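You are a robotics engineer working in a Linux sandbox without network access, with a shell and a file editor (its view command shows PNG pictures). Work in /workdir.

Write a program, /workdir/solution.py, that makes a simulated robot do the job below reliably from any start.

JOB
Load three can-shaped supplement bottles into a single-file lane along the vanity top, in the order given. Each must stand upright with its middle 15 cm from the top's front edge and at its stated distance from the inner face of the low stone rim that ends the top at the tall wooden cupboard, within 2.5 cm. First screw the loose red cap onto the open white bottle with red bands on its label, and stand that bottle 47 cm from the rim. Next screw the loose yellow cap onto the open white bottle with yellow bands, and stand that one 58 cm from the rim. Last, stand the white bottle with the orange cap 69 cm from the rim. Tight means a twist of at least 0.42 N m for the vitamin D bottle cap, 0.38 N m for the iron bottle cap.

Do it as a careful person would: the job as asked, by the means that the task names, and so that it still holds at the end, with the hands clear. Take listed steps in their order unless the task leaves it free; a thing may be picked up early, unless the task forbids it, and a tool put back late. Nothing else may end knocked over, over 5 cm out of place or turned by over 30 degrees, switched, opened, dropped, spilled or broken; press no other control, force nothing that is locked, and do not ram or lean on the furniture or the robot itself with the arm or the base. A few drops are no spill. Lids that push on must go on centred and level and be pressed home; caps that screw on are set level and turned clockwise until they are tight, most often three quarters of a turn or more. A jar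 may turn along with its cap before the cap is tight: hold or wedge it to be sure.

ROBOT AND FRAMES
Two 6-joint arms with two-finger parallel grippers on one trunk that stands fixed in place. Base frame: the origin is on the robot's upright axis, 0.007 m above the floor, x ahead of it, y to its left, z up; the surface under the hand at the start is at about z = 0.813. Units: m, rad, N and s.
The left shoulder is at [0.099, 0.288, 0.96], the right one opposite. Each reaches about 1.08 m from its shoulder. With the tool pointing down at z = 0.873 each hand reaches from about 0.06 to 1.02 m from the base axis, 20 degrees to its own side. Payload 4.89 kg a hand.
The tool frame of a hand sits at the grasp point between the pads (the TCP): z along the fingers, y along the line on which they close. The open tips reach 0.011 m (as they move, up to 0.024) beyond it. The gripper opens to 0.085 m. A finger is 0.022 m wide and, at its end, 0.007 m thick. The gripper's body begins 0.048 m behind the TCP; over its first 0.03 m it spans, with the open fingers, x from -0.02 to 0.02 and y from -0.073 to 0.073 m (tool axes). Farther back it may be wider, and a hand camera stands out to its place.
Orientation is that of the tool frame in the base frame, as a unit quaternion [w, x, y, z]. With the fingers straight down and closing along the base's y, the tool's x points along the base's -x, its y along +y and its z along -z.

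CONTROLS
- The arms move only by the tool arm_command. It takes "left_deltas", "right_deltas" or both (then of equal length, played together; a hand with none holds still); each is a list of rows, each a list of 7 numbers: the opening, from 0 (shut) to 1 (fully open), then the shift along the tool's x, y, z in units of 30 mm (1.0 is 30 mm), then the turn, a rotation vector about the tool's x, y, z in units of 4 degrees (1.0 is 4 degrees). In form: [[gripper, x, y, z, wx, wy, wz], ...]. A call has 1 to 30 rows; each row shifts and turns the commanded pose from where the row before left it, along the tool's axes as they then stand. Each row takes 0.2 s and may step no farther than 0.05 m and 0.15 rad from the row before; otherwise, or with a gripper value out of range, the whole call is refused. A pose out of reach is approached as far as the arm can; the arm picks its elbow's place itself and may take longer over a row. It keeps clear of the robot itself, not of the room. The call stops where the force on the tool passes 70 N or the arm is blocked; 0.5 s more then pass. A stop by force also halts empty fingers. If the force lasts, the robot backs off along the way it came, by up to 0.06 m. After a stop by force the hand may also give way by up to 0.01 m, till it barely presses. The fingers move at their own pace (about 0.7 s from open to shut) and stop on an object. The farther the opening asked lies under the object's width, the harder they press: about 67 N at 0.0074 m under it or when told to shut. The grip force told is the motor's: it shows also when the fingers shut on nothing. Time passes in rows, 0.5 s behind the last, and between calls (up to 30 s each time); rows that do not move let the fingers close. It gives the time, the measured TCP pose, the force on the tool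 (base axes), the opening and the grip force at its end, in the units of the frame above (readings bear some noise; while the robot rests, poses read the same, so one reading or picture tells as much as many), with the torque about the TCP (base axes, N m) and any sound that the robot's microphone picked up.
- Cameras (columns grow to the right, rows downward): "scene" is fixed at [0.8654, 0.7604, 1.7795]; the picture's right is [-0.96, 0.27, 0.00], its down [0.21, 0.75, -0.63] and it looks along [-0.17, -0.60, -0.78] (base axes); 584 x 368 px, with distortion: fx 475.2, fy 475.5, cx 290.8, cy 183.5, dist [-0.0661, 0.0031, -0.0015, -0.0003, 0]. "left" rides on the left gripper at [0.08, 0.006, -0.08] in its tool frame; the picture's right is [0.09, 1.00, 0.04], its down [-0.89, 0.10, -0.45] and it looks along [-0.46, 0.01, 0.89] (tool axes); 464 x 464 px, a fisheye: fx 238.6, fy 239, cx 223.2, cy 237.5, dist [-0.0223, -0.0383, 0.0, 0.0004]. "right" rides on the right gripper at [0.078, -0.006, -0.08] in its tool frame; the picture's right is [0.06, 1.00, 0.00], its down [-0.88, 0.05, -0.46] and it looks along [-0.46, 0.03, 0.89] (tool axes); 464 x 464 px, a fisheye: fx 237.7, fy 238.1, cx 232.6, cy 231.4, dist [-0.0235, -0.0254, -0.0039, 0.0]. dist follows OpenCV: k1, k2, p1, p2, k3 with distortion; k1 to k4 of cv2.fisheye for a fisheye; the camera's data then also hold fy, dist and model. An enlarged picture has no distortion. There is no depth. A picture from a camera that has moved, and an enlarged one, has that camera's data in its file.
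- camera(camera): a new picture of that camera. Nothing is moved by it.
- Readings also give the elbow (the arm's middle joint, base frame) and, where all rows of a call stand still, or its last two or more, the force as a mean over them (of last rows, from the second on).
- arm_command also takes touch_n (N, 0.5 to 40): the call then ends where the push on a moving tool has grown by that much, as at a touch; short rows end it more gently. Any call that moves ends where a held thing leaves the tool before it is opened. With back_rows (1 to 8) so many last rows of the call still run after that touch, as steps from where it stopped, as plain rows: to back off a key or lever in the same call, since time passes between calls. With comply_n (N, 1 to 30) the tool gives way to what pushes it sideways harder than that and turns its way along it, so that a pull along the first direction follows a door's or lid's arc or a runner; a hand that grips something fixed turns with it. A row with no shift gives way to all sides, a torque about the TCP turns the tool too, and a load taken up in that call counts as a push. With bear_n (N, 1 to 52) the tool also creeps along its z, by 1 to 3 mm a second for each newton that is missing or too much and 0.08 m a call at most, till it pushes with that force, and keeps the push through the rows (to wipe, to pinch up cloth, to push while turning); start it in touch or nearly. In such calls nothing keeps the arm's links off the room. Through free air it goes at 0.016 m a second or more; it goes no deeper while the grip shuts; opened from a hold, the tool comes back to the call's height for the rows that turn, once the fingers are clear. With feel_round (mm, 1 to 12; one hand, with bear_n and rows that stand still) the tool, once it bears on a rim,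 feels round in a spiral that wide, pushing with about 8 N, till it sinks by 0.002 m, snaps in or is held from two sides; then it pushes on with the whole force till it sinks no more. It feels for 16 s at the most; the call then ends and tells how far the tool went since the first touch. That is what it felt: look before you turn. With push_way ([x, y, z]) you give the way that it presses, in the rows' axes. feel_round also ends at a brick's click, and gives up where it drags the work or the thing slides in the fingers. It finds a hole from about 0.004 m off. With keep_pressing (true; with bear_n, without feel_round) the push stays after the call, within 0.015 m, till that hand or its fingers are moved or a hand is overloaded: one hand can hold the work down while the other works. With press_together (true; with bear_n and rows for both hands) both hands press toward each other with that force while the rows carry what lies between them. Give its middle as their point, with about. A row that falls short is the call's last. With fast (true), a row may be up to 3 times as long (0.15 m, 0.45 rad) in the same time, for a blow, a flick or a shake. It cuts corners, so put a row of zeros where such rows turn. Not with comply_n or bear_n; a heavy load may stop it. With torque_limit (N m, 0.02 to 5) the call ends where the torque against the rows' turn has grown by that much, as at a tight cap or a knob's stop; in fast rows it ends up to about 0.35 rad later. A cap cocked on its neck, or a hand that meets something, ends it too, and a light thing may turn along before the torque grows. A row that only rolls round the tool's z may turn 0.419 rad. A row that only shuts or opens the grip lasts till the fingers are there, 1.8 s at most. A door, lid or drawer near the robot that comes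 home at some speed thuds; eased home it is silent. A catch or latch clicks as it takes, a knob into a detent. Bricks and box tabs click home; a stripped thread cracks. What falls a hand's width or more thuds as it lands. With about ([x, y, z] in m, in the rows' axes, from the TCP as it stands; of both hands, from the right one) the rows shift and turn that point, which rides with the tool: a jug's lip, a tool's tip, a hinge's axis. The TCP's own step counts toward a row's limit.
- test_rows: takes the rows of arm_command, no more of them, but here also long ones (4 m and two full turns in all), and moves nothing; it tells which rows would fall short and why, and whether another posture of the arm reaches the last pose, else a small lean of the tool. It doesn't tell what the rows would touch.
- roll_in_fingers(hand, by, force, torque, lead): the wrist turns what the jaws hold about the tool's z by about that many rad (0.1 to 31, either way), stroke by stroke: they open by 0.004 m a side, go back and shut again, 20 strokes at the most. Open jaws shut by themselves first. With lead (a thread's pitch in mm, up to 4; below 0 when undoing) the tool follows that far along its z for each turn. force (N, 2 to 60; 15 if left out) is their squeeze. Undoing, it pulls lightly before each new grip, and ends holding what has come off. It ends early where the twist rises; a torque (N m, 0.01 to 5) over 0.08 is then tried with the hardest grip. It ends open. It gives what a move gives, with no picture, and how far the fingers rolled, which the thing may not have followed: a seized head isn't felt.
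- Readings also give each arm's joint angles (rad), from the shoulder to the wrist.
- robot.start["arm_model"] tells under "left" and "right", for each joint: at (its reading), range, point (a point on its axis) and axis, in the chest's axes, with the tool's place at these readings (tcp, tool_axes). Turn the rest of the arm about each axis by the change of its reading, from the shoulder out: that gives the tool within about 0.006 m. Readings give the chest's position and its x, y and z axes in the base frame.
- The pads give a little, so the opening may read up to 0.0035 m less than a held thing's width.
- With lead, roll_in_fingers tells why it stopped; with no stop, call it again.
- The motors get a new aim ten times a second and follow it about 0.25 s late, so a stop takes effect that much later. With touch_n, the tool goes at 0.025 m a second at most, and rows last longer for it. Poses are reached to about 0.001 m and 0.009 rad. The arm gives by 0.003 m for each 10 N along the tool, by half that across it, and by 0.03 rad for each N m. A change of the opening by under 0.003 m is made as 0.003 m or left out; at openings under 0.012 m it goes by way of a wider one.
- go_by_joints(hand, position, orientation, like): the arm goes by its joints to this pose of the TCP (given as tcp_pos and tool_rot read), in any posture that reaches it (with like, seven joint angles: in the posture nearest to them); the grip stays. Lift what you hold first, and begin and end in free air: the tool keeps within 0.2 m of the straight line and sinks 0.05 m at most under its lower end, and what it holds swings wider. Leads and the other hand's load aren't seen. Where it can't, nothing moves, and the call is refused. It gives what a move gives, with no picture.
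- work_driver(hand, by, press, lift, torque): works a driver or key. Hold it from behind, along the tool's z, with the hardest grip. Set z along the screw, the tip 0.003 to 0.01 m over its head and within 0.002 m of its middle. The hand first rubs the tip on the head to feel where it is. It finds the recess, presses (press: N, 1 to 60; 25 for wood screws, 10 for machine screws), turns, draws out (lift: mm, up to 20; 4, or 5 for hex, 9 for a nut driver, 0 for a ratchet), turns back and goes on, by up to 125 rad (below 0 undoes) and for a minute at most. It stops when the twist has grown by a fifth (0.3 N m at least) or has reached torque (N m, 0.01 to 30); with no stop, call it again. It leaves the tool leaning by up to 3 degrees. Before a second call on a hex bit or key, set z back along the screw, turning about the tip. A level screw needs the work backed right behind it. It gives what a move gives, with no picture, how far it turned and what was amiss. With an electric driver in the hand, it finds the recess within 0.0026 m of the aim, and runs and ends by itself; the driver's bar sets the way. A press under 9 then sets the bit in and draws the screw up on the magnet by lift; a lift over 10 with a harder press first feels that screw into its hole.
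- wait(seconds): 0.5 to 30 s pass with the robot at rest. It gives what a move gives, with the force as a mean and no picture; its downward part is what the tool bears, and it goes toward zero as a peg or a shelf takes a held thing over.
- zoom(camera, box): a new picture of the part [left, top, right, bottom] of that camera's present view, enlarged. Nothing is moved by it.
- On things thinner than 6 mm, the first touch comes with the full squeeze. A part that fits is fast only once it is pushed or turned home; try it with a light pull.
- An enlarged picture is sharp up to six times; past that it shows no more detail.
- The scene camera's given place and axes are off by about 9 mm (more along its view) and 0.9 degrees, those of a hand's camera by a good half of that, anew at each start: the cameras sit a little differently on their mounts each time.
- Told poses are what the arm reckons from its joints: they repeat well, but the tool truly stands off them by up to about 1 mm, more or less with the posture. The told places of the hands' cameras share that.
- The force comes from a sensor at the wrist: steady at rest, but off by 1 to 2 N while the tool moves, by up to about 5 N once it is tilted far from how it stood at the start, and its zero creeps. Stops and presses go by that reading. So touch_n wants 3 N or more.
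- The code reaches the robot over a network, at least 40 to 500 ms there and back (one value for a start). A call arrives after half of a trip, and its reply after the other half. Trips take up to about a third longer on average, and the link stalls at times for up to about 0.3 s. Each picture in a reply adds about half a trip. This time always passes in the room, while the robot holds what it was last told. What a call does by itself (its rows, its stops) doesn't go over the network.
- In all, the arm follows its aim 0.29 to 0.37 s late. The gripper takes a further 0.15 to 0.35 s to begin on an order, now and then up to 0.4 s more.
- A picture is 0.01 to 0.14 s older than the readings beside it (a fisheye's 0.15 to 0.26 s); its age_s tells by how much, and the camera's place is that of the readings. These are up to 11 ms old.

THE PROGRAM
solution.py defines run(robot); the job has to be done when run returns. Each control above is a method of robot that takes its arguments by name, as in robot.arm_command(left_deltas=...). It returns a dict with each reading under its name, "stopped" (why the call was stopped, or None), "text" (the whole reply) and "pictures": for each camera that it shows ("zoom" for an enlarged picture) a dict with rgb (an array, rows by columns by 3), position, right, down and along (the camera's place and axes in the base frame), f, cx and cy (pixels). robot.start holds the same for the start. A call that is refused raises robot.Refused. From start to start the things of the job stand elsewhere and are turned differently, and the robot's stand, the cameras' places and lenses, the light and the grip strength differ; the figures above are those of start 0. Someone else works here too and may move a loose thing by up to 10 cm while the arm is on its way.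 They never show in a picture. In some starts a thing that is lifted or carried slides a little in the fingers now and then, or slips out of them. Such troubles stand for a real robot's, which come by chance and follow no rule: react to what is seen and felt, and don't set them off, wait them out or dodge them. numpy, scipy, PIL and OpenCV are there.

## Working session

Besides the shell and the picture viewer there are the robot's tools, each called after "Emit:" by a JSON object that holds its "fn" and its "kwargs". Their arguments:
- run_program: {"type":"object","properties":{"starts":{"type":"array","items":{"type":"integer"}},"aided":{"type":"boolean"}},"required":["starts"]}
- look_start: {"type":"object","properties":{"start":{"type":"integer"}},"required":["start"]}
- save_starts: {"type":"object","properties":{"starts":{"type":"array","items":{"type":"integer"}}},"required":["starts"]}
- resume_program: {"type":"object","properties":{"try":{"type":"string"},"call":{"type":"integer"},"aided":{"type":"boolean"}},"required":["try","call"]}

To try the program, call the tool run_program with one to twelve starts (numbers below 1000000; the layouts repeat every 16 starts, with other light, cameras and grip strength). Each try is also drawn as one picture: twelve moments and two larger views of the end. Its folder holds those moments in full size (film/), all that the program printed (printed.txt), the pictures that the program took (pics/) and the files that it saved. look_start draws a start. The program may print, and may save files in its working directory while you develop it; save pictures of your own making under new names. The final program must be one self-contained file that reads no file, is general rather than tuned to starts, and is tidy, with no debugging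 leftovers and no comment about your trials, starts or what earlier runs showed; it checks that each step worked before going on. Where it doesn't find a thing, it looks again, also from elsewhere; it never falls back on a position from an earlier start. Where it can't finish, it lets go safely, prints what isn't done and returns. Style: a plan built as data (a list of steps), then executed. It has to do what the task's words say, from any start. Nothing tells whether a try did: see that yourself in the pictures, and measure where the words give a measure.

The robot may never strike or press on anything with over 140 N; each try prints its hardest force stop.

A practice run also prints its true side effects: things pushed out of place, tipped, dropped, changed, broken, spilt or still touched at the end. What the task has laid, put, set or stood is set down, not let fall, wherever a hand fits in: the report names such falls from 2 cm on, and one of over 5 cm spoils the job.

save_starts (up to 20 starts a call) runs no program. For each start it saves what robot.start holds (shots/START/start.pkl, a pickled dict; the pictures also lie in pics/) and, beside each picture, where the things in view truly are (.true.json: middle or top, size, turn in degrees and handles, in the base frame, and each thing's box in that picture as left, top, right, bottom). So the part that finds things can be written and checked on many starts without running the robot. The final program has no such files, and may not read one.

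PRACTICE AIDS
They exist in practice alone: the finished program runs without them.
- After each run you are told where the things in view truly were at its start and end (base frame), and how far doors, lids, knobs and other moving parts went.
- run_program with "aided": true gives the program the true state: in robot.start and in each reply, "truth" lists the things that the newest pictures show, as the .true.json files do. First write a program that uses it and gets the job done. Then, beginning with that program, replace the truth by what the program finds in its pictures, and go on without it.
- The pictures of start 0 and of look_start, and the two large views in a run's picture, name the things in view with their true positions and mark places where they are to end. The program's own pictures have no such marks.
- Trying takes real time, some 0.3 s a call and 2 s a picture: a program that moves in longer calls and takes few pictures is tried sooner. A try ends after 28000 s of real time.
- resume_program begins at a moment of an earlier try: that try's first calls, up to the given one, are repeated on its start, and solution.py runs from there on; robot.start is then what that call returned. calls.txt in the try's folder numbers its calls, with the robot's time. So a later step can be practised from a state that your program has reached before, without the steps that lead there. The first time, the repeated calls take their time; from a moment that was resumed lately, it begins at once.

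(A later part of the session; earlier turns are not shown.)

Emit:
{"fn": "run_program", "kwargs": {"starts": [50002,61206,73431,84649,95866,107083,218302,329519,440720,551937]}}

```text
start 50002: the program ran to its end; ended at 680 s after 327 calls; force stops 0; side effects: none; picture: runs/029_start50002/film.png
truly, at the start (base frame, m): iron bottle middle [0.586, 0.006, 0.856], turned 84.0 degrees; middle of the vanity top top [0.866, -0.026, 0.816], turned -96.0 degrees; vitamin D bottle middle [0.62, 0.142, 0.86], turned 127.0 degrees; vitamin C bottle middle [0.966, -0.213, 0.854], turned -96.0 degrees; cough syrup cap middle [0.517, -0.376, 0.905], turned -126.0 degrees; antacid flip lid middle [0.564, -0.421, 0.937], turned to -0.0 degrees (shut 0.0, open 165.0); antacid bottle cap middle [0.564, -0.421, 0.93], turned -153.0 degrees; cough syrup bottle middle [0.517, -0.376, 0.863], turned -126.0 degrees; vitamin D bottle cap middle [0.754, 0.118, 0.823], turned -113.0 degrees; antacid bottle middle [0.564, -0.421, 0.875], turned -153.0 degrees; iron bottle cap middle [0.751, 0.015, 0.823], turned -142.0 degrees; cream carton scrap middle [0.528, -0.509, 0.882], turned 1.0 degrees; caplet blister middle [0.519, -0.514, 0.871], turned -87.0 degrees; caplet blister middle [0.529, -0.508, 0.864], turned -80.0 degrees; print key middle [0.867, 0.184, 0.861], slid to -0.0 (shut 0.0, open 0.002); caplet blister middle [0.53, -0.506, 0.856], turned -104.0 degrees
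truly, at the end (base frame, m): iron bottle middle [0.639, -0.315, 0.856], turned 80.0 degrees; middle of the vanity top top [0.866, -0.026, 0.816], turned -96.0 degrees; vitamin D bottle middle [0.65, -0.207, 0.86], turned 123.0 degrees; vitamin C bottle middle [0.663, -0.097, 0.854], turned -50.0 degrees; cough syrup cap middle [0.517, -0.376, 0.905], turned -126.0 degrees; antacid flip lid middle [0.564, -0.421, 0.937], turned to -0.0 degrees (shut 0.0, open 165.0); antacid bottle cap middle [0.564, -0.421, 0.93], turned -153.0 degrees; cream carton scrap middle [0.528, -0.509, 0.882], turned 1.0 degrees; cough syrup bottle middle [0.517, -0.376, 0.863], turned -126.0 degrees; caplet blister middle [0.519, -0.514, 0.871], turned -87.0 degrees; antacid bottle middle [0.564, -0.421, 0.875], turned -153.0 degrees; cotton swab middle [0.513, -0.578, 0.855], turned -90.0 degrees; cold sore gel tube middle [0.532, -0.577, 0.859], turned -1.0 degrees; iron bottle cap middle [0.639, -0.315, 0.893], turned -37.0 degrees; medicine organizer case middle [0.573, -0.584, 0.867], turned -90.0 degrees; saline packet middle [0.631, -0.522, 0.87], turned 90.0 degrees
truly, parts that move: antacid flip lid turns from 0 (shut) to 165 (open) degrees: -0 at the start, -0 to -0 on the way, -0 at the end; print key slides from 0 (shut) to 2 (open) mm: -0 at the start, -0 to -0 on the way, -0 at the end; printer power key slides from 0 (shut) to 2 (open) mm: -0 at the start, -0 to -0 on the way, -0 at the end; scale tare button slides from 0 (shut) to 2 (open) mm: -0 at the start, -0 to -0 on the way, -0 at the end; next name key slides from 0 (shut) to 2 (open) mm: -0 at the start, -0 to -0 on the way, -0 at the end; thermometer key slides from 0 (shut) to 2 (open) mm: -0 at the start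, -0 to -0 on the way, -0 at the end; tape cover turns from 0 (shut) to 115 (open) degrees: -0 at the start, -0 to -0 on the way, -0 at the end; Monday lid turns from 0 (shut) to 125 (open) degrees: -0 at the start, -0 to -0 on the way, -0 at the end
Done: screw the red cap onto the bottle with red bands.
Done: stand that bottle 47 cm from the rim.
Done: screw the yellow cap onto the bottle with yellow bands.
Done: stand that bottle 58 cm from the rim.
Done: stand the bottle with the orange cap 69 cm from the rim.
All three bottles stand capped in the lane.

start 61206: the program ran to its end; ended at 771 s after 365 calls; force stops 0; side effects: none; picture: runs/029_start61206/film.png
truly, at the start (base frame, m): 
truly, at the end (base frame, m): iron bottle middle [0.686, -0.273, 0.86], turned -84.0 degrees; middle of the vanity top top [0.886, 0.033, 0.82], turned -91.0 degrees; vitamin D bottle middle [0.686, -0.163, 0.864], turned -175.0 degrees; vitamin C bottle middle [0.689, -0.052, 0.858], turned 12.0 degrees; cough syrup cap middle [0.564, -0.344, 0.909], turned -115.0 degrees; antacid flip lid middle [0.621, -0.386, 0.941], turned to -0.0 degrees (shut 0.0, open 165.0); antacid bottle cap middle [0.621, -0.386, 0.934], turned -82.0 degrees; cream carton scrap middle [0.589, -0.477, 0.886], turned 6.0 degrees; caplet blister middle [0.588, -0.476, 0.882], turned -88.0 degrees; cough syrup bottle middle [0.564, -0.344, 0.867], turned -115.0 degrees; caplet blister middle [0.581, -0.482, 0.875], turned -82.0 degrees; caplet blister middle [0.591, -0.475, 0.868], turned -75.0 degrees; caplet blister middle [0.592, -0.473, 0.86], turned -99.0 degrees; antacid bottle middle [0.621, -0.386, 0.879], turned -82.0 degrees; cold sore gel tube middle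 [0.6, -0.544, 0.863], turned 4.0 degrees; iron bottle cap middle [0.686, -0.273, 0.897], turned -53.0 degrees
truly, parts that move: antacid flip lid turns from 0 (shut) to 165 (open) degrees: -0 at the start, -0 to -0 on the way, -0 at the end; scale tare button slides from 0 (shut) to 2 (open) mm: -0 at the start, -0 to -0 on the way, -0 at the end; printer power key slides from 0 (shut) to 2 (open) mm: -0 at the start, -0 to -0 on the way, -0 at the end; print key slides from 0 (shut) to 2 (open) mm: -0 at the start, -0 to -0 on the way, -0 at the end; next name key slides from 0 (shut) to 2 (open) mm: -0 at the start, -0 to -0 on the way, -0 at the end; thermometer key slides from 0 (shut) to 2 (open) mm: -0 at the start, -0 to -0 on the way, -0 at the end; tape cover turns from 0 (shut) to 115 (open) degrees: -0 at the start, -0 to -0 on the way, -0 at the end; Monday lid turns from 0 (shut) to 125 (open) degrees: -0 at the start, -0 to -0 on the way, -0 at the end
Done: screw the red cap onto the bottle with red bands.
Done: stand that bottle 47 cm from the rim.
Done: screw the yellow cap onto the bottle with yellow bands.
Done: stand that bottle 58 cm from the rim.
Done: stand the bottle with the orange cap 69 cm from the rim.
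All three bottles stand capped in the lane.

start 73431: the program ran to its end; ended at 762 s after 367 calls; force stops 0; side effects: none; picture: runs/029_start73431/film.png
truly, at the start (base frame, m): 
truly, at the end (base frame, m): iron bottle middle [0.655, -0.172, 0.859], turned 132.0 degrees; middle of the vanity top top [0.841, 0.145, 0.819], turned -88.0 degrees; vitamin D bottle middle [0.653, -0.063, 0.863], turned 57.0 degrees; vitamin C bottle middle [0.649, 0.05, 0.857], turned -90.0 degrees; antacid flip lid middle [0.579, -0.298, 0.94], turned to -0.0 degrees (shut 0.0, open 165.0); antacid bottle cap middle [0.579, -0.298, 0.933], turned -125.0 degrees; cream carton scrap middle [0.571, -0.379, 0.885], turned 9.0 degrees; cough syrup cap middle [0.543, -0.245, 0.908], turned -93.0 degrees; caplet blister middle [0.563, -0.385, 0.873], turned -79.0 degrees; gel tube cap middle [0.581, -0.413, 0.866], turned 7.0 degrees; cotton swab middle [0.567, -0.45, 0.858], turned -82.0 degrees; cold sore gel tube middle [0.585, -0.447, 0.862], turned 7.0 degrees; antacid bottle middle [0.579, -0.298, 0.878], turned -125.0 degrees; cough syrup bottle middle [0.543, -0.245, 0.866], turned -93.0 degrees; softgel blister middle [0.589, -0.521, 0.86], turned -89.0 degrees; cold tablet packet middle [0.636, -0.485, 0.883], turned -83.0 degrees
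truly, parts that move: antacid flip lid turns from 0 (shut) to 165 (open) degrees: -0 at the start, -0 to -0 on the way, -0 at the end; thermometer key slides from 0 (shut) to 2 (open) mm: -0 at the start, -0 to -0 on the way, -0 at the end; printer power key slides from 0 (shut) to 2 (open) mm: -0 at the start, -0 to -0 on the way, -0 at the end; next name key slides from 0 (shut) to 2 (open) mm: -0 at the start, -0 to -0 on the way, -0 at the end; tape cover turns from 0 (shut) to 115 (open) degrees: -0 at the start, -0 to -0 on the way, -0 at the end; print key slides from 0 (shut) to 2 (open) mm: -0 at the start, -0 to -0 on the way, -0 at the end; scale tare button slides from 0 (shut) to 2 (open) mm: -0 at the start, -0 to -0 on the way, -0 at the end; Monday lid turns from 0 (shut) to 125 (open) degrees: -0 at the start, -0 to -0 on the way, -0 at the end
Done: screw the red cap onto the bottle with red bands.
Done: stand that bottle 47 cm from the rim.
Done: screw the yellow cap onto the bottle with yellow bands.
Done: stand that bottle 58 cm from the rim.
Done: stand the bottle with the orange cap 69 cm from the rim.
All three bottles stand capped in the lane.

start 84649: the program ran to its end; ended at 898 s after 455 calls; force stops 0; side effects: none; picture: runs/029_start84649/film.png
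truly, at the start (base frame, m): 
truly, at the end (base frame, m): iron bottle middle [0.613, -0.293, 0.856], turned -12.0 degrees; middle of the vanity top top [0.841, -0.008, 0.816], turned -97.0 degrees; vitamin D bottle middle [0.627, -0.183, 0.86], turned 3.0 degrees; vitamin C bottle middle [0.637, -0.076, 0.854], turned 50.0 degrees; antacid flip lid middle [0.534, -0.403, 0.937], turned to -0.0 degrees (shut 0.0, open 165.0); antacid bottle cap middle [0.534, -0.403, 0.93], turned -65.0 degrees; cough syrup cap middle [0.494, -0.351, 0.905], turned -101.0 degrees; cream carton scrap middle [0.497, -0.486, 0.882], turned 1.0 degrees; caplet blister middle [0.488, -0.491, 0.871], turned -88.0 degrees; cough syrup bottle middle [0.494, -0.351, 0.863], turned -101.0 degrees; antacid bottle middle [0.534, -0.403, 0.875], turned -65.0 degrees; cold sore gel tube middle [0.5, -0.554, 0.859], turned -2.0 degrees; iron bottle cap middle [0.613, -0.293, 0.893], turned 37.0 degrees; medicine organizer case middle [0.541, -0.562, 0.867], turned -91.0 degrees; saline packet middle [0.6, -0.501, 0.87], turned 90.0 degrees; spare organizer case lid middle [0.537, -0.555, 0.85], turned to -0.0 degrees (shut 0.0, open 180.0)
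truly, parts that move: antacid flip lid turns from 0 (shut) to 165 (open) degrees: -0 at the start, -0 to -0 on the way, -0 at the end; printer power key slides from 0 (shut) to 2 (open) mm: -0 at the start, -0 to -0 on the way, -0 at the end; next name key slides from 0 (shut) to 2 (open) mm: -0 at the start, -0 to -0 on the way, -0 at the end; print key slides from 0 (shut) to 2 (open) mm: -0 at the start, -0 to -0 on the way, -0 at the end; thermometer key slides from 0 (shut) to 2 (open) mm: -0 at the start, -0 to -0 on the way, -0 at the end; tape cover turns from 0 (shut) to 115 (open) degrees: -0 at the start, -0 to -0 on the way, -0 at the end; Monday lid turns from 0 (shut) to 125 (open) degrees: -0 at the start, -0 to -0 on the way, -0 at the end; green carton flap turns from 0 (shut) to 95 (open) degrees: 62 at the start, 62 to 62 on the way, 62 at the end
Done: screw the red cap onto the bottle with red bands.
Done: stand that bottle 47 cm from the rim.
Setback: the yellow cap slipped out of the fingers.
Done: screw the yellow cap onto the bottle with yellow bands.
Done: stand that bottle 58 cm from the rim.
Done: stand the bottle with the orange cap 69 cm from the rim.
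All three bottles stand capped in the lane.

start 95866: the program ran to its end; ended at 733 s after 325 calls; force stops 0; side effects: none; picture: runs/029_start95866/film.png
truly, at the start (base frame, m): iron bottle middle [0.589, 0.033, 0.865], turned -104.0 degrees; middle of the vanity top top [0.838, 0.141, 0.825], turned -83.0 degrees; vitamin D bottle middle [0.616, 0.275, 0.869], turned -32.0 degrees; vitamin C bottle middle [0.977, -0.016, 0.863], turned -77.0 degrees; cough syrup cap middle [0.581, -0.279, 0.914], turned -141.0 degrees; antacid flip lid middle [0.625, -0.312, 0.946], turned to -0.0 degrees (shut 0.0, open 165.0); antacid bottle cap middle [0.625, -0.312, 0.939], turned -144.0 degrees; cough syrup bottle middle [0.581, -0.279, 0.872], turned -141.0 degrees; antacid bottle middle [0.625, -0.312, 0.884], turned -144.0 degrees; cream carton scrap middle [0.617, -0.405, 0.891], turned 14.0 degrees; caplet blister middle [0.615, -0.405, 0.887], turned -80.0 degrees; caplet blister middle [0.609, -0.412, 0.879], turned -74.0 degrees; caplet blister middle [0.618, -0.404, 0.872], turned -67.0 degrees; caplet blister middle [0.619, -0.401, 0.865], turned -91.0 degrees; saline packet middle [0.72, -0.394, 0.879], turned 103.0 degrees; vitamin D bottle cap middle [0.706, 0.275, 0.832], turned -64.0 degrees
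truly, at the end (base frame, m): iron bottle middle [0.681, -0.191, 0.865], turned -107.0 degrees; middle of the vanity top top [0.838, 0.141, 0.825], turned -83.0 degrees; vitamin D bottle middle [0.668, -0.081, 0.869], turned -35.0 degrees; vitamin C bottle middle [0.655, 0.029, 0.863], turned -92.0 degrees; antacid flip lid middle [0.625, -0.312, 0.946], turned to -0.0 degrees (shut 0.0, open 165.0); cough syrup cap middle [0.581, -0.279, 0.914], turned -141.0 degrees; antacid bottle cap middle [0.625, -0.312, 0.939], turned -144.0 degrees; cream carton scrap middle [0.617, -0.405, 0.891], turned 14.0 degrees; caplet blister middle [0.615, -0.405, 0.887], turned -80.0 degrees; caplet blister middle [0.609, -0.412, 0.879], turned -74.0 degrees; cough syrup bottle middle [0.581, -0.279, 0.872], turned -141.0 degrees; antacid bottle middle [0.625, -0.312, 0.884], turned -144.0 degrees; cotton swab middle [0.618, -0.476, 0.864], turned -77.0 degrees; cold sore gel tube middle [0.637, -0.47, 0.868], turned 12.0 degrees; medicine organizer case middle [0.678, -0.468, 0.876], turned -77.0 degrees; spare organizer case lid middle [0.672, -0.462, 0.859], turned to -0.0 degrees (shut 0.0, open 180.0)
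truly, parts that move: antacid flip lid turns from 0 (shut) to 165 (open) degrees: -0 at the start, -0 to -0 on the way, -0 at the end; thermometer key slides from 0 (shut) to 2 (open) mm: -0 at the start, -0 to -0 on the way, -0 at the end; print key slides from 0 (shut) to 2 (open) mm: -0 at the start, -0 to -0 on the way, -0 at the end; next name key slides from 0 (shut) to 2 (open) mm: -0 at the start, -0 to -0 on the way, -0 at the end; printer power key slides from 0 (shut) to 2 (open) mm: -0 at the start, -0 to -0 on the way, -0 at the end; scale tare button slides from 0 (shut) to 2 (open) mm: -0 at the start, -0 to -0 on the way, -0 at the end; tape cover turns from 0 (shut) to 115 (open) degrees: -0 at the start, -0 to -0 on the way, -0 at the end; Monday lid turns from 0 (shut) to 125 (open) degrees: -0 at the start, -0 to -0 on the way, -0 at the end
Done: screw the red cap onto the bottle with red bands.
Done: stand that bottle 47 cm from the rim.
Done: screw the yellow cap onto the bottle with yellow bands.
Done: stand that bottle 58 cm from the rim.
Done: stand the bottle with the orange cap 69 cm from the rim.
All three bottles stand capped in the lane.

start 107083: the program ran to its end; ended at 722 s after 336 calls; force stops 0; side effects: none; picture: runs/029_start107083/film.png
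truly, at the start (base frame, m): iron bottle middle [0.669, 0.047, 0.862], turned 55.0 degrees; middle of the vanity top top [0.883, 0.051, 0.822], turned -95.0 degrees; vitamin D bottle middle [0.574, 0.183, 0.866], turned 91.0 degrees; vitamin C bottle middle [0.98, -0.15, 0.859], turned -104.0 degrees; antacid flip lid middle [0.584, -0.352, 0.942], turned to -0.0 degrees (shut 0.0, open 165.0); cough syrup cap middle [0.534, -0.309, 0.91], turned 171.0 degrees; antacid bottle cap middle [0.584, -0.352, 0.935], turned -107.0 degrees; cough syrup bottle middle [0.534, -0.309, 0.869], turned 171.0 degrees; antacid bottle middle [0.584, -0.352, 0.88], turned -107.0 degrees; vitamin D bottle cap middle [0.78, 0.212, 0.828], turned -106.0 degrees; cream carton scrap middle [0.554, -0.438, 0.887], turned 2.0 degrees; caplet blister middle [0.552, -0.438, 0.883], turned -92.0 degrees; iron bottle cap middle [0.75, 0.088, 0.828], turned -84.0 degrees; caplet blister middle [0.545, -0.443, 0.876], turned -86.0 degrees; caplet blister middle [0.556, -0.437, 0.869], turned -79.0 degrees; caplet blister middle [0.557, -0.435, 0.862], turned -103.0 degrees
truly, at the end (base frame, m): iron bottle middle [0.661, -0.242, 0.862], turned 57.0 degrees; middle of the vanity top top [0.883, 0.051, 0.822], turned -95.0 degrees; vitamin D bottle middle [0.673, -0.131, 0.866], turned 75.0 degrees; vitamin C bottle middle [0.681, -0.022, 0.859], turned -74.0 degrees; antacid flip lid middle [0.584, -0.352, 0.942], turned to -0.0 degrees (shut 0.0, open 165.0); cough syrup cap middle [0.534, -0.309, 0.91], turned 171.0 degrees; antacid bottle cap middle [0.584, -0.352, 0.935], turned -107.0 degrees; cream carton scrap middle [0.554, -0.438, 0.887], turned 2.0 degrees; caplet blister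 middle [0.552, -0.438, 0.883], turned -92.0 degrees; caplet blister middle [0.545, -0.443, 0.876], turned -86.0 degrees; caplet blister middle [0.556, -0.437, 0.869], turned -79.0 degrees; caplet blister middle [0.557, -0.435, 0.862], turned -103.0 degrees; cough syrup bottle middle [0.534, -0.309, 0.869], turned 171.0 degrees; antacid bottle middle [0.584, -0.352, 0.88], turned -107.0 degrees; cold sore gel tube middle [0.56, -0.507, 0.865], turned 0.0 degrees; medicine organizer case middle [0.601, -0.512, 0.872], turned -89.0 degrees
truly, parts that move: antacid flip lid turns from 0 (shut) to 165 (open) degrees: -0 at the start, -0 to -0 on the way, -0 at the end; printer power key slides from 0 (shut) to 2 (open) mm: -0 at the start, -0 to -0 on the way, -0 at the end; next name key slides from 0 (shut) to 2 (open) mm: -0 at the start, -0 to -0 on the way, -0 at the end; print key slides from 0 (shut) to 2 (open) mm: -0 at the start, -0 to -0 on the way, -0 at the end; scale tare button slides from 0 (shut) to 2 (open) mm: -0 at the start, -0 to -0 on the way, -0 at the end; thermometer key slides from 0 (shut) to 2 (open) mm: -0 at the start, -0 to -0 on the way, -0 at the end; green carton flap turns from 0 (shut) to 95 (open) degrees: 62 at the start, 62 to 62 on the way, 62 at the end; tape cover turns from 0 (shut) to 115 (open) degrees: -0 at the start, -0 to -0 on the way, -0 at the end
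Done: screw the red cap onto the bottle with red bands.
Done: stand that bottle 47 cm from the rim.
Done: screw the yellow cap onto the bottle with yellow bands.
Done: stand that bottle 58 cm from the rim.
Done: stand the bottle with the orange cap 69 cm from the rim.
All three bottles stand capped in the lane.

start 218302: the program ran to its end; ended at 753 s after 383 calls; force stops 0; side effects: none; picture: runs/029_start218302/film.png
truly, at the start (base frame, m): 
truly, at the end (base frame, m): iron bottle middle [0.702, -0.142, 0.863], turned -17.0 degrees; middle of the vanity top top [0.868, 0.185, 0.823], turned -85.0 degrees; vitamin D bottle middle [0.694, -0.033, 0.867], turned -103.0 degrees; vitamin C bottle middle [0.683, 0.077, 0.86], turned -84.0 degrees; cream carton scrap middle [0.633, -0.356, 0.888], turned 13.0 degrees; caplet blister middle [0.632, -0.355, 0.884], turned -82.0 degrees; antacid flip lid middle [0.654, -0.263, 0.944], turned to -0.0 degrees (shut 0.0, open 165.0); caplet blister middle [0.626, -0.362, 0.877], turned -76.0 degrees; cough syrup cap middle [0.599, -0.22, 0.911], turned -130.0 degrees; antacid bottle cap middle [0.654, -0.263, 0.936], turned -131.0 degrees; caplet blister middle [0.634, -0.354, 0.87], turned -69.0 degrees; caplet blister middle [0.635, -0.352, 0.863], turned -92.0 degrees; cold sore gel tube middle [0.651, -0.422, 0.866], turned 10.0 degrees; cough syrup bottle middle [0.599, -0.22, 0.87], turned -130.0 degrees; antacid bottle middle [0.654, -0.263, 0.881], turned -131.0 degrees; softgel blister middle [0.661, -0.496, 0.863], turned -86.0 degrees
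truly, parts that move: antacid flip lid turns from 0 (shut) to 165 (open) degrees: -0 at the start, -0 to -0 on the way, -0 at the end; print key slides from 0 (shut) to 2 (open) mm: -0 at the start, -0 to -0 on the way, -0 at the end; next name key slides from 0 (shut) to 2 (open) mm: -0 at the start, -0 to -0 on the way, -0 at the end; printer power key slides from 0 (shut) to 2 (open) mm: -0 at the start, -0 to -0 on the way, -0 at the end; scale tare button slides from 0 (shut) to 2 (open) mm: -0 at the start, -0 to -0 on the way, -0 at the end; tape cover turns from 0 (shut) to 115 (open) degrees: -0 at the start, -0 to -0 on the way, -0 at the end; thermometer key slides from 0 (shut) to 2 (open) mm: -0 at the start, -0 to -0 on the way, -0 at the end; Monday lid turns from 0 (shut) to 125 (open) degrees: -0 at the start, -0 to -0 on the way, -0 at the end
Done: screw the red cap onto the bottle with red bands.
Done: stand that bottle 47 cm from the rim.
Done: screw the yellow cap onto the bottle with yellow bands.
Done: stand that bottle 58 cm from the rim.
Done: stand the bottle with the orange cap 69 cm from the rim.
All three bottles stand capped in the lane.

start 329519: the program ran to its end; ended at 823 s after 338 calls; force stops 0; side effects: none; picture: runs/029_start329519/film.png
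truly, at the start (base frame, m): iron bottle middle [0.544, 0.254, 0.863], turned 79.0 degrees; middle of the vanity top top [0.862, 0.055, 0.823], turned -90.0 degrees; vitamin D bottle middle [0.739, 0.0, 0.867], turned -133.0 degrees; vitamin C bottle middle [0.976, -0.112, 0.861], turned -82.0 degrees; cough syrup cap middle [0.551, -0.341, 0.912], turned -176.0 degrees; antacid flip lid middle [0.608, -0.379, 0.944], turned to -0.0 degrees (shut 0.0, open 165.0); antacid bottle cap middle [0.608, -0.379, 0.937], turned -91.0 degrees; cough syrup bottle middle [0.551, -0.341, 0.87], turned -176.0 degrees; antacid bottle middle [0.608, -0.379, 0.882], turned -91.0 degrees; vitamin D bottle cap middle [0.738, 0.206, 0.83], turned -99.0 degrees; iron bottle cap middle [0.748, 0.077, 0.83], turned -83.0 degrees; cream carton scrap middle [0.579, -0.462, 0.889], turned 8.0 degrees; caplet blister middle [0.578, -0.461, 0.885], turned -87.0 degrees; caplet blister middle [0.571, -0.468, 0.877], turned -81.0 degrees; caplet blister middle [0.581, -0.46, 0.87], turned -74.0 degrees; caplet blister middle [0.582, -0.458, 0.863], turned -97.0 degrees
truly, at the end (base frame, m): iron bottle middle [0.668, -0.256, 0.863], turned 61.0 degrees; middle of the vanity top top [0.862, 0.055, 0.823], turned -90.0 degrees; vitamin D bottle middle [0.668, -0.146, 0.867], turned -137.0 degrees; vitamin C bottle middle [0.668, -0.038, 0.861], turned -82.0 degrees; cough syrup cap middle [0.551, -0.341, 0.912], turned -176.0 degrees; antacid flip lid middle [0.608, -0.379, 0.944], turned to -0.0 degrees (shut 0.0, open 165.0); antacid bottle cap middle [0.608, -0.379, 0.937], turned -91.0 degrees; cream carton scrap middle [0.579, -0.462, 0.889], turned 8.0 degrees; caplet blister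 middle [0.578, -0.461, 0.885], turned -87.0 degrees; caplet blister middle [0.571, -0.468, 0.877], turned -81.0 degrees; cough syrup bottle middle [0.551, -0.341, 0.87], turned -176.0 degrees; caplet blister middle [0.581, -0.46, 0.87], turned -74.0 degrees; antacid bottle middle [0.608, -0.379, 0.882], turned -91.0 degrees; cold sore gel tube middle [0.591, -0.529, 0.866], turned 5.0 degrees; medicine organizer case middle [0.632, -0.531, 0.874], turned -84.0 degrees; spare organizer case lid middle [0.627, -0.525, 0.857], turned to -0.0 degrees (shut 0.0, open 180.0)
truly, parts that move: antacid flip lid turns from 0 (shut) to 165 (open) degrees: -0 at the start, -0 to -0 on the way, -0 at the end; printer power key slides from 0 (shut) to 2 (open) mm: -0 at the start, -0 to -0 on the way, -0 at the end; next name key slides from 0 (shut) to 2 (open) mm: -0 at the start, -0 to -0 on the way, -0 at the end; scale tare button slides from 0 (shut) to 2 (open) mm: -0 at the start, -0 to -0 on the way, -0 at the end; print key slides from 0 (shut) to 2 (open) mm: -0 at the start, -0 to -0 on the way, -0 at the end; thermometer key slides from 0 (shut) to 2 (open) mm: -0 at the start, -0 to -0 on the way, -0 at the end; green carton flap turns from 0 (shut) to 95 (open) degrees: 62 at the start, 62 to 62 on the way, 62 at the end; tape cover turns from 0 (shut) to 115 (open) degrees: -0 at the start, -0 to -0 on the way, -0 at the end
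Done: screw the red cap onto the bottle with red bands.
Done: stand that bottle 47 cm from the rim.
Done: screw the yellow cap onto the bottle with yellow bands.
Done: stand that bottle 58 cm from the rim.
Done: stand the bottle with the orange cap 69 cm from the rim.
All three bottles stand capped in the lane.

start 440720: the program ran to its end; ended at 890 s after 428 calls; force stops 0; side effects: none; picture: runs/029_start440720/film.png
truly, at the start (base frame, m): iron bottle middle [0.671, 0.345, 0.853], turned -143.0 degrees; middle of the vanity top top [0.864, 0.144, 0.813], turned -83.0 degrees; vitamin D bottle middle [0.531, 0.365, 0.857], turned 157.0 degrees; vitamin C bottle middle [0.996, -0.029, 0.85], turned -91.0 degrees; cough syrup cap middle [0.602, -0.279, 0.901], turned -143.0 degrees; antacid flip lid middle [0.65, -0.318, 0.933], turned to -0.0 degrees (shut 0.0, open 165.0); antacid bottle cap middle [0.65, -0.318, 0.926], turned -89.0 degrees; cough syrup bottle middle [0.602, -0.279, 0.86], turned -143.0 degrees; antacid bottle middle [0.65, -0.318, 0.871], turned -89.0 degrees; cream carton scrap middle [0.641, -0.402, 0.878], turned 14.0 degrees; caplet blister middle [0.64, -0.401, 0.874], turned -80.0 degrees; caplet blister middle [0.634, -0.408, 0.867], turned -74.0 degrees; caplet blister middle [0.643, -0.4, 0.86], turned -67.0 degrees; caplet blister middle [0.644, -0.398, 0.853], turned -91.0 degrees; saline packet middle [0.745, -0.391, 0.867], turned 103.0 degrees; saline packet middle [0.747, -0.398, 0.857], turned 102.0 degrees
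truly, at the end (base frame, m): iron bottle middle [0.707, -0.185, 0.853], turned 144.0 degrees; middle of the vanity top top [0.864, 0.144, 0.813], turned -83.0 degrees; vitamin D bottle middle [0.693, -0.077, 0.857], turned 160.0 degrees; vitamin C bottle middle [0.68, 0.033, 0.85], turned -91.0 degrees; cough syrup cap middle [0.602, -0.279, 0.901], turned -143.0 degrees; antacid flip lid middle [0.65, -0.318, 0.933], turned to -0.0 degrees (shut 0.0, open 165.0); antacid bottle cap middle [0.65, -0.318, 0.926], turned -89.0 degrees; cream carton scrap middle [0.641, -0.402, 0.878], turned 14.0 degrees; caplet blister middle [0.64, -0.401, 0.874], turned -80.0 degrees; caplet blister middle [0.634, -0.408, 0.867], turned -74.0 degrees; caplet blister middle [0.643, -0.4, 0.86], turned -67.0 degrees; cough syrup bottle middle [0.602, -0.279, 0.86], turned -143.0 degrees; antacid bottle middle [0.65, -0.318, 0.871], turned -89.0 degrees; cold sore gel tube middle [0.661, -0.467, 0.856], turned 12.0 degrees; softgel blister middle [0.672, -0.541, 0.853], turned -84.0 degrees; medicine organizer case middle [0.702, -0.465, 0.863], turned -77.0 degrees
truly, parts that move: antacid flip lid turns from 0 (shut) to 165 (open) degrees: -0 at the start, -0 to -0 on the way, -0 at the end; next name key slides from 0 (shut) to 2 (open) mm: -0 at the start, -0 to -0 on the way, -0 at the end; printer power key slides from 0 (shut) to 2 (open) mm: -0 at the start, -0 to -0 on the way, -0 at the end; print key slides from 0 (shut) to 2 (open) mm: -0 at the start, -0 to -0 on the way, -0 at the end; scale tare button slides from 0 (shut) to 2 (open) mm: -0 at the start, -0 to -0 on the way, -0 at the end; tape cover turns from 0 (shut) to 115 (open) degrees: -0 at the start, -0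 to -0 on the way, -0 at the end; thermometer key slides from 0 (shut) to 2 (open) mm: -0 at the start, -0 to -0 on the way, -0 at the end; Monday lid turns from 0 (shut) to 125 (open) degrees: -0 at the start, -0 to -0 on the way, -0 at the end
Done: screw the red cap onto the bottle with red bands.
Done: stand that bottle 47 cm from the rim.
Done: screw the yellow cap onto the bottle with yellow bands.
Done: stand that bottle 58 cm from the rim.
Done: stand the bottle with the orange cap 69 cm from the rim.
All three bottles stand capped in the lane.

start 551937: the program ran to its end; ended at 725 s after 368 calls; force stops 0; side effects: none; picture: runs/029_start551937/film.png
truly, at the start (base frame, m): iron bottle middle [0.549, 0.079, 0.851], turned -29.0 degrees; middle of the vanity top top [0.837, 0.063, 0.811], turned -89.0 degrees; vitamin D bottle middle [0.517, 0.299, 0.855], turned 152.0 degrees; vitamin C bottle middle [0.954, -0.102, 0.848], turned -85.0 degrees; printer power key middle [0.798, 0.289, 0.855], slid to -0.0 (shut 0.0, open 0.002); cough syrup cap middle [0.53, -0.327, 0.899], turned -158.0 degrees; next name key middle [0.819, 0.263, 0.855], slid to -0.0 (shut 0.0, open 0.002); vitamin D tablet middle [0.509, 0.296, 0.821], turned 147.0 degrees; antacid flip lid middle [0.576, -0.378, 0.931], turned to -0.0 degrees (shut 0.0, open 165.0); antacid bottle cap middle [0.576, -0.378, 0.924], turned -149.0 degrees; vitamin D bottle cap middle [0.714, 0.211, 0.817], turned -78.0 degrees; tumbler middle [0.81, 0.534, 0.86], turned -40.0 degrees; print key middle [0.84, 0.236, 0.855], slid to -0.0 (shut 0.0, open 0.002); label printer middle [0.874, 0.284, 0.833], turned -51.0 degrees; tape cover middle [0.896, 0.325, 0.855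], turned to -0.0 degrees (shut 0.0, open 115.0); cough syrup bottle middle [0.53, -0.327, 0.858], turned -158.0 degrees
truly, at the end (base frame, m): iron bottle middle [0.65, -0.252, 0.851], turned -45.0 degrees; middle of the vanity top top [0.837, 0.063, 0.811], turned -89.0 degrees; vitamin D bottle middle [0.65, -0.141, 0.855], turned 147.0 degrees; vitamin C bottle middle [0.645, -0.032, 0.848], turned -73.0 degrees; antacid flip lid middle [0.576, -0.378, 0.931], turned to -0.0 degrees (shut 0.0, open 165.0); antacid bottle cap middle [0.576, -0.378, 0.924], turned -149.0 degrees; cough syrup cap middle [0.53, -0.327, 0.899], turned -158.0 degrees; cream carton scrap middle [0.564, -0.459, 0.876], turned 9.0 degrees; caplet blister middle [0.556, -0.465, 0.865], turned -80.0 degrees; cough syrup bottle middle [0.53, -0.327, 0.858], turned -158.0 degrees; antacid bottle middle [0.576, -0.378, 0.869], turned -149.0 degrees; cold sore gel tube middle [0.578, -0.526, 0.853], turned 6.0 degrees; medicine organizer case middle [0.619, -0.527, 0.861], turned -83.0 degrees; iron bottle cap middle [0.65, -0.252, 0.887], turned -59.0 degrees; spare organizer case lid middle [0.614, -0.521, 0.844], turned to -0.0 degrees (shut 0.0, open 180.0); cold tablet packet middle [0.629, -0.565, 0.874], turned -84.0 degrees
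truly, parts that move: printer power key slides from 0 (shut) to 2 (open) mm: -0 at the start, -0 to -0 on the way, -0 at the end; next name key slides from 0 (shut) to 2 (open) mm: -0 at the start, -0 to -0 on the way, -0 at the end; antacid flip lid turns from 0 (shut) to 165 (open) degrees: -0 at the start, -0 to -0 on the way, -0 at the end; print key slides from 0 (shut) to 2 (open) mm: -0 at the start, -0 to -0 on the way, -0 at the end; tape cover turns from 0 (shut) to 115 (open) degrees: -0 at the start, -0 to -0 on the way, -0 at the end; spare organizer case lid turns from 0 (shut) to 180 (open) degrees: -0 at the start, -0 to -0 on the way, -0 at the end; scale tare button slides from 0 (shut) to 2 (open) mm: -0 at the start, -0 to -0 on the way, -0 at the end; thermometer key slides from 0 (shut) to 2 (open) mm: -0 at the start, -0 to -0 on the way, -0 at the end
Done: screw the red cap onto the bottle with red bands.
Done: stand that bottle 47 cm from the rim.
Done: screw the yellow cap onto the bottle with yellow bands.
Done: stand that bottle 58 cm from the rim.
Done: stand the bottle with the orange cap 69 cm from the rim.
All three bottles stand capped in the lane.
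```

```bash
cd /workdir && wc -l solution.py && ls runs | tail -12 && ls runs/029_start84649 && cat runs/029_start84649/printed.txt | tail -30
```

```text
1697 solution.py
028_start34
028_start38
029_start107083
029_start218302
029_start329519
029_start440720
029_start50002
029_start551937
029_start61206
029_start73431
029_start84649
029_start95866
calls.txt
film
film.png
pics
printed.txt
solution.py
Done: screw the red cap onto the bottle with red bands.
Done: stand that bottle 47 cm from the rim.
Setback: the yellow cap slipped out of the fingers.
Done: screw the yellow cap onto the bottle with yellow bands.
Done: stand that bottle 58 cm from the rim.
Done: stand the bottle with the orange cap 69 cm from the rim.
All three bottles stand capped in the lane.
```

View /workdir/runs/029_start84649/film.png

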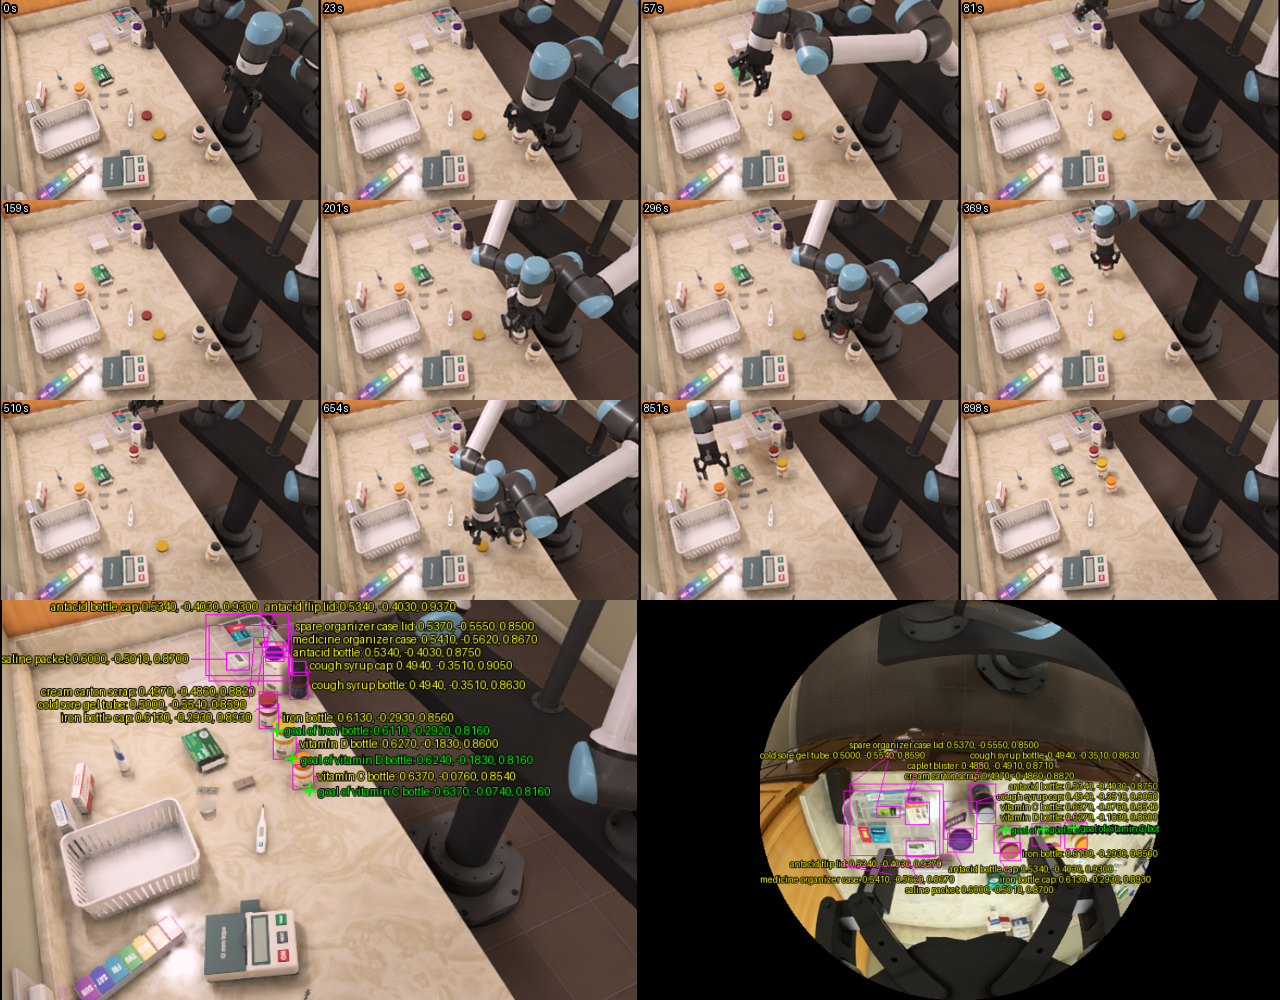

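```bash
cd /workdir && cmp solution.py runs/029_start84649/solution.py && echo same; python3 -c "
for s in [602003,613012,624021,635032,646044,657053,668003,679012,690021,701032]: print(s, s%16)"; grep -n -i -E "thud|left the|slip" runs/029_start84649/calls.txt | head
```

```text
same
602003 3
613012 4
624021 5
635032 8
646044 12
657053 13
668003 3
679012 4
690021 5
701032 8
```

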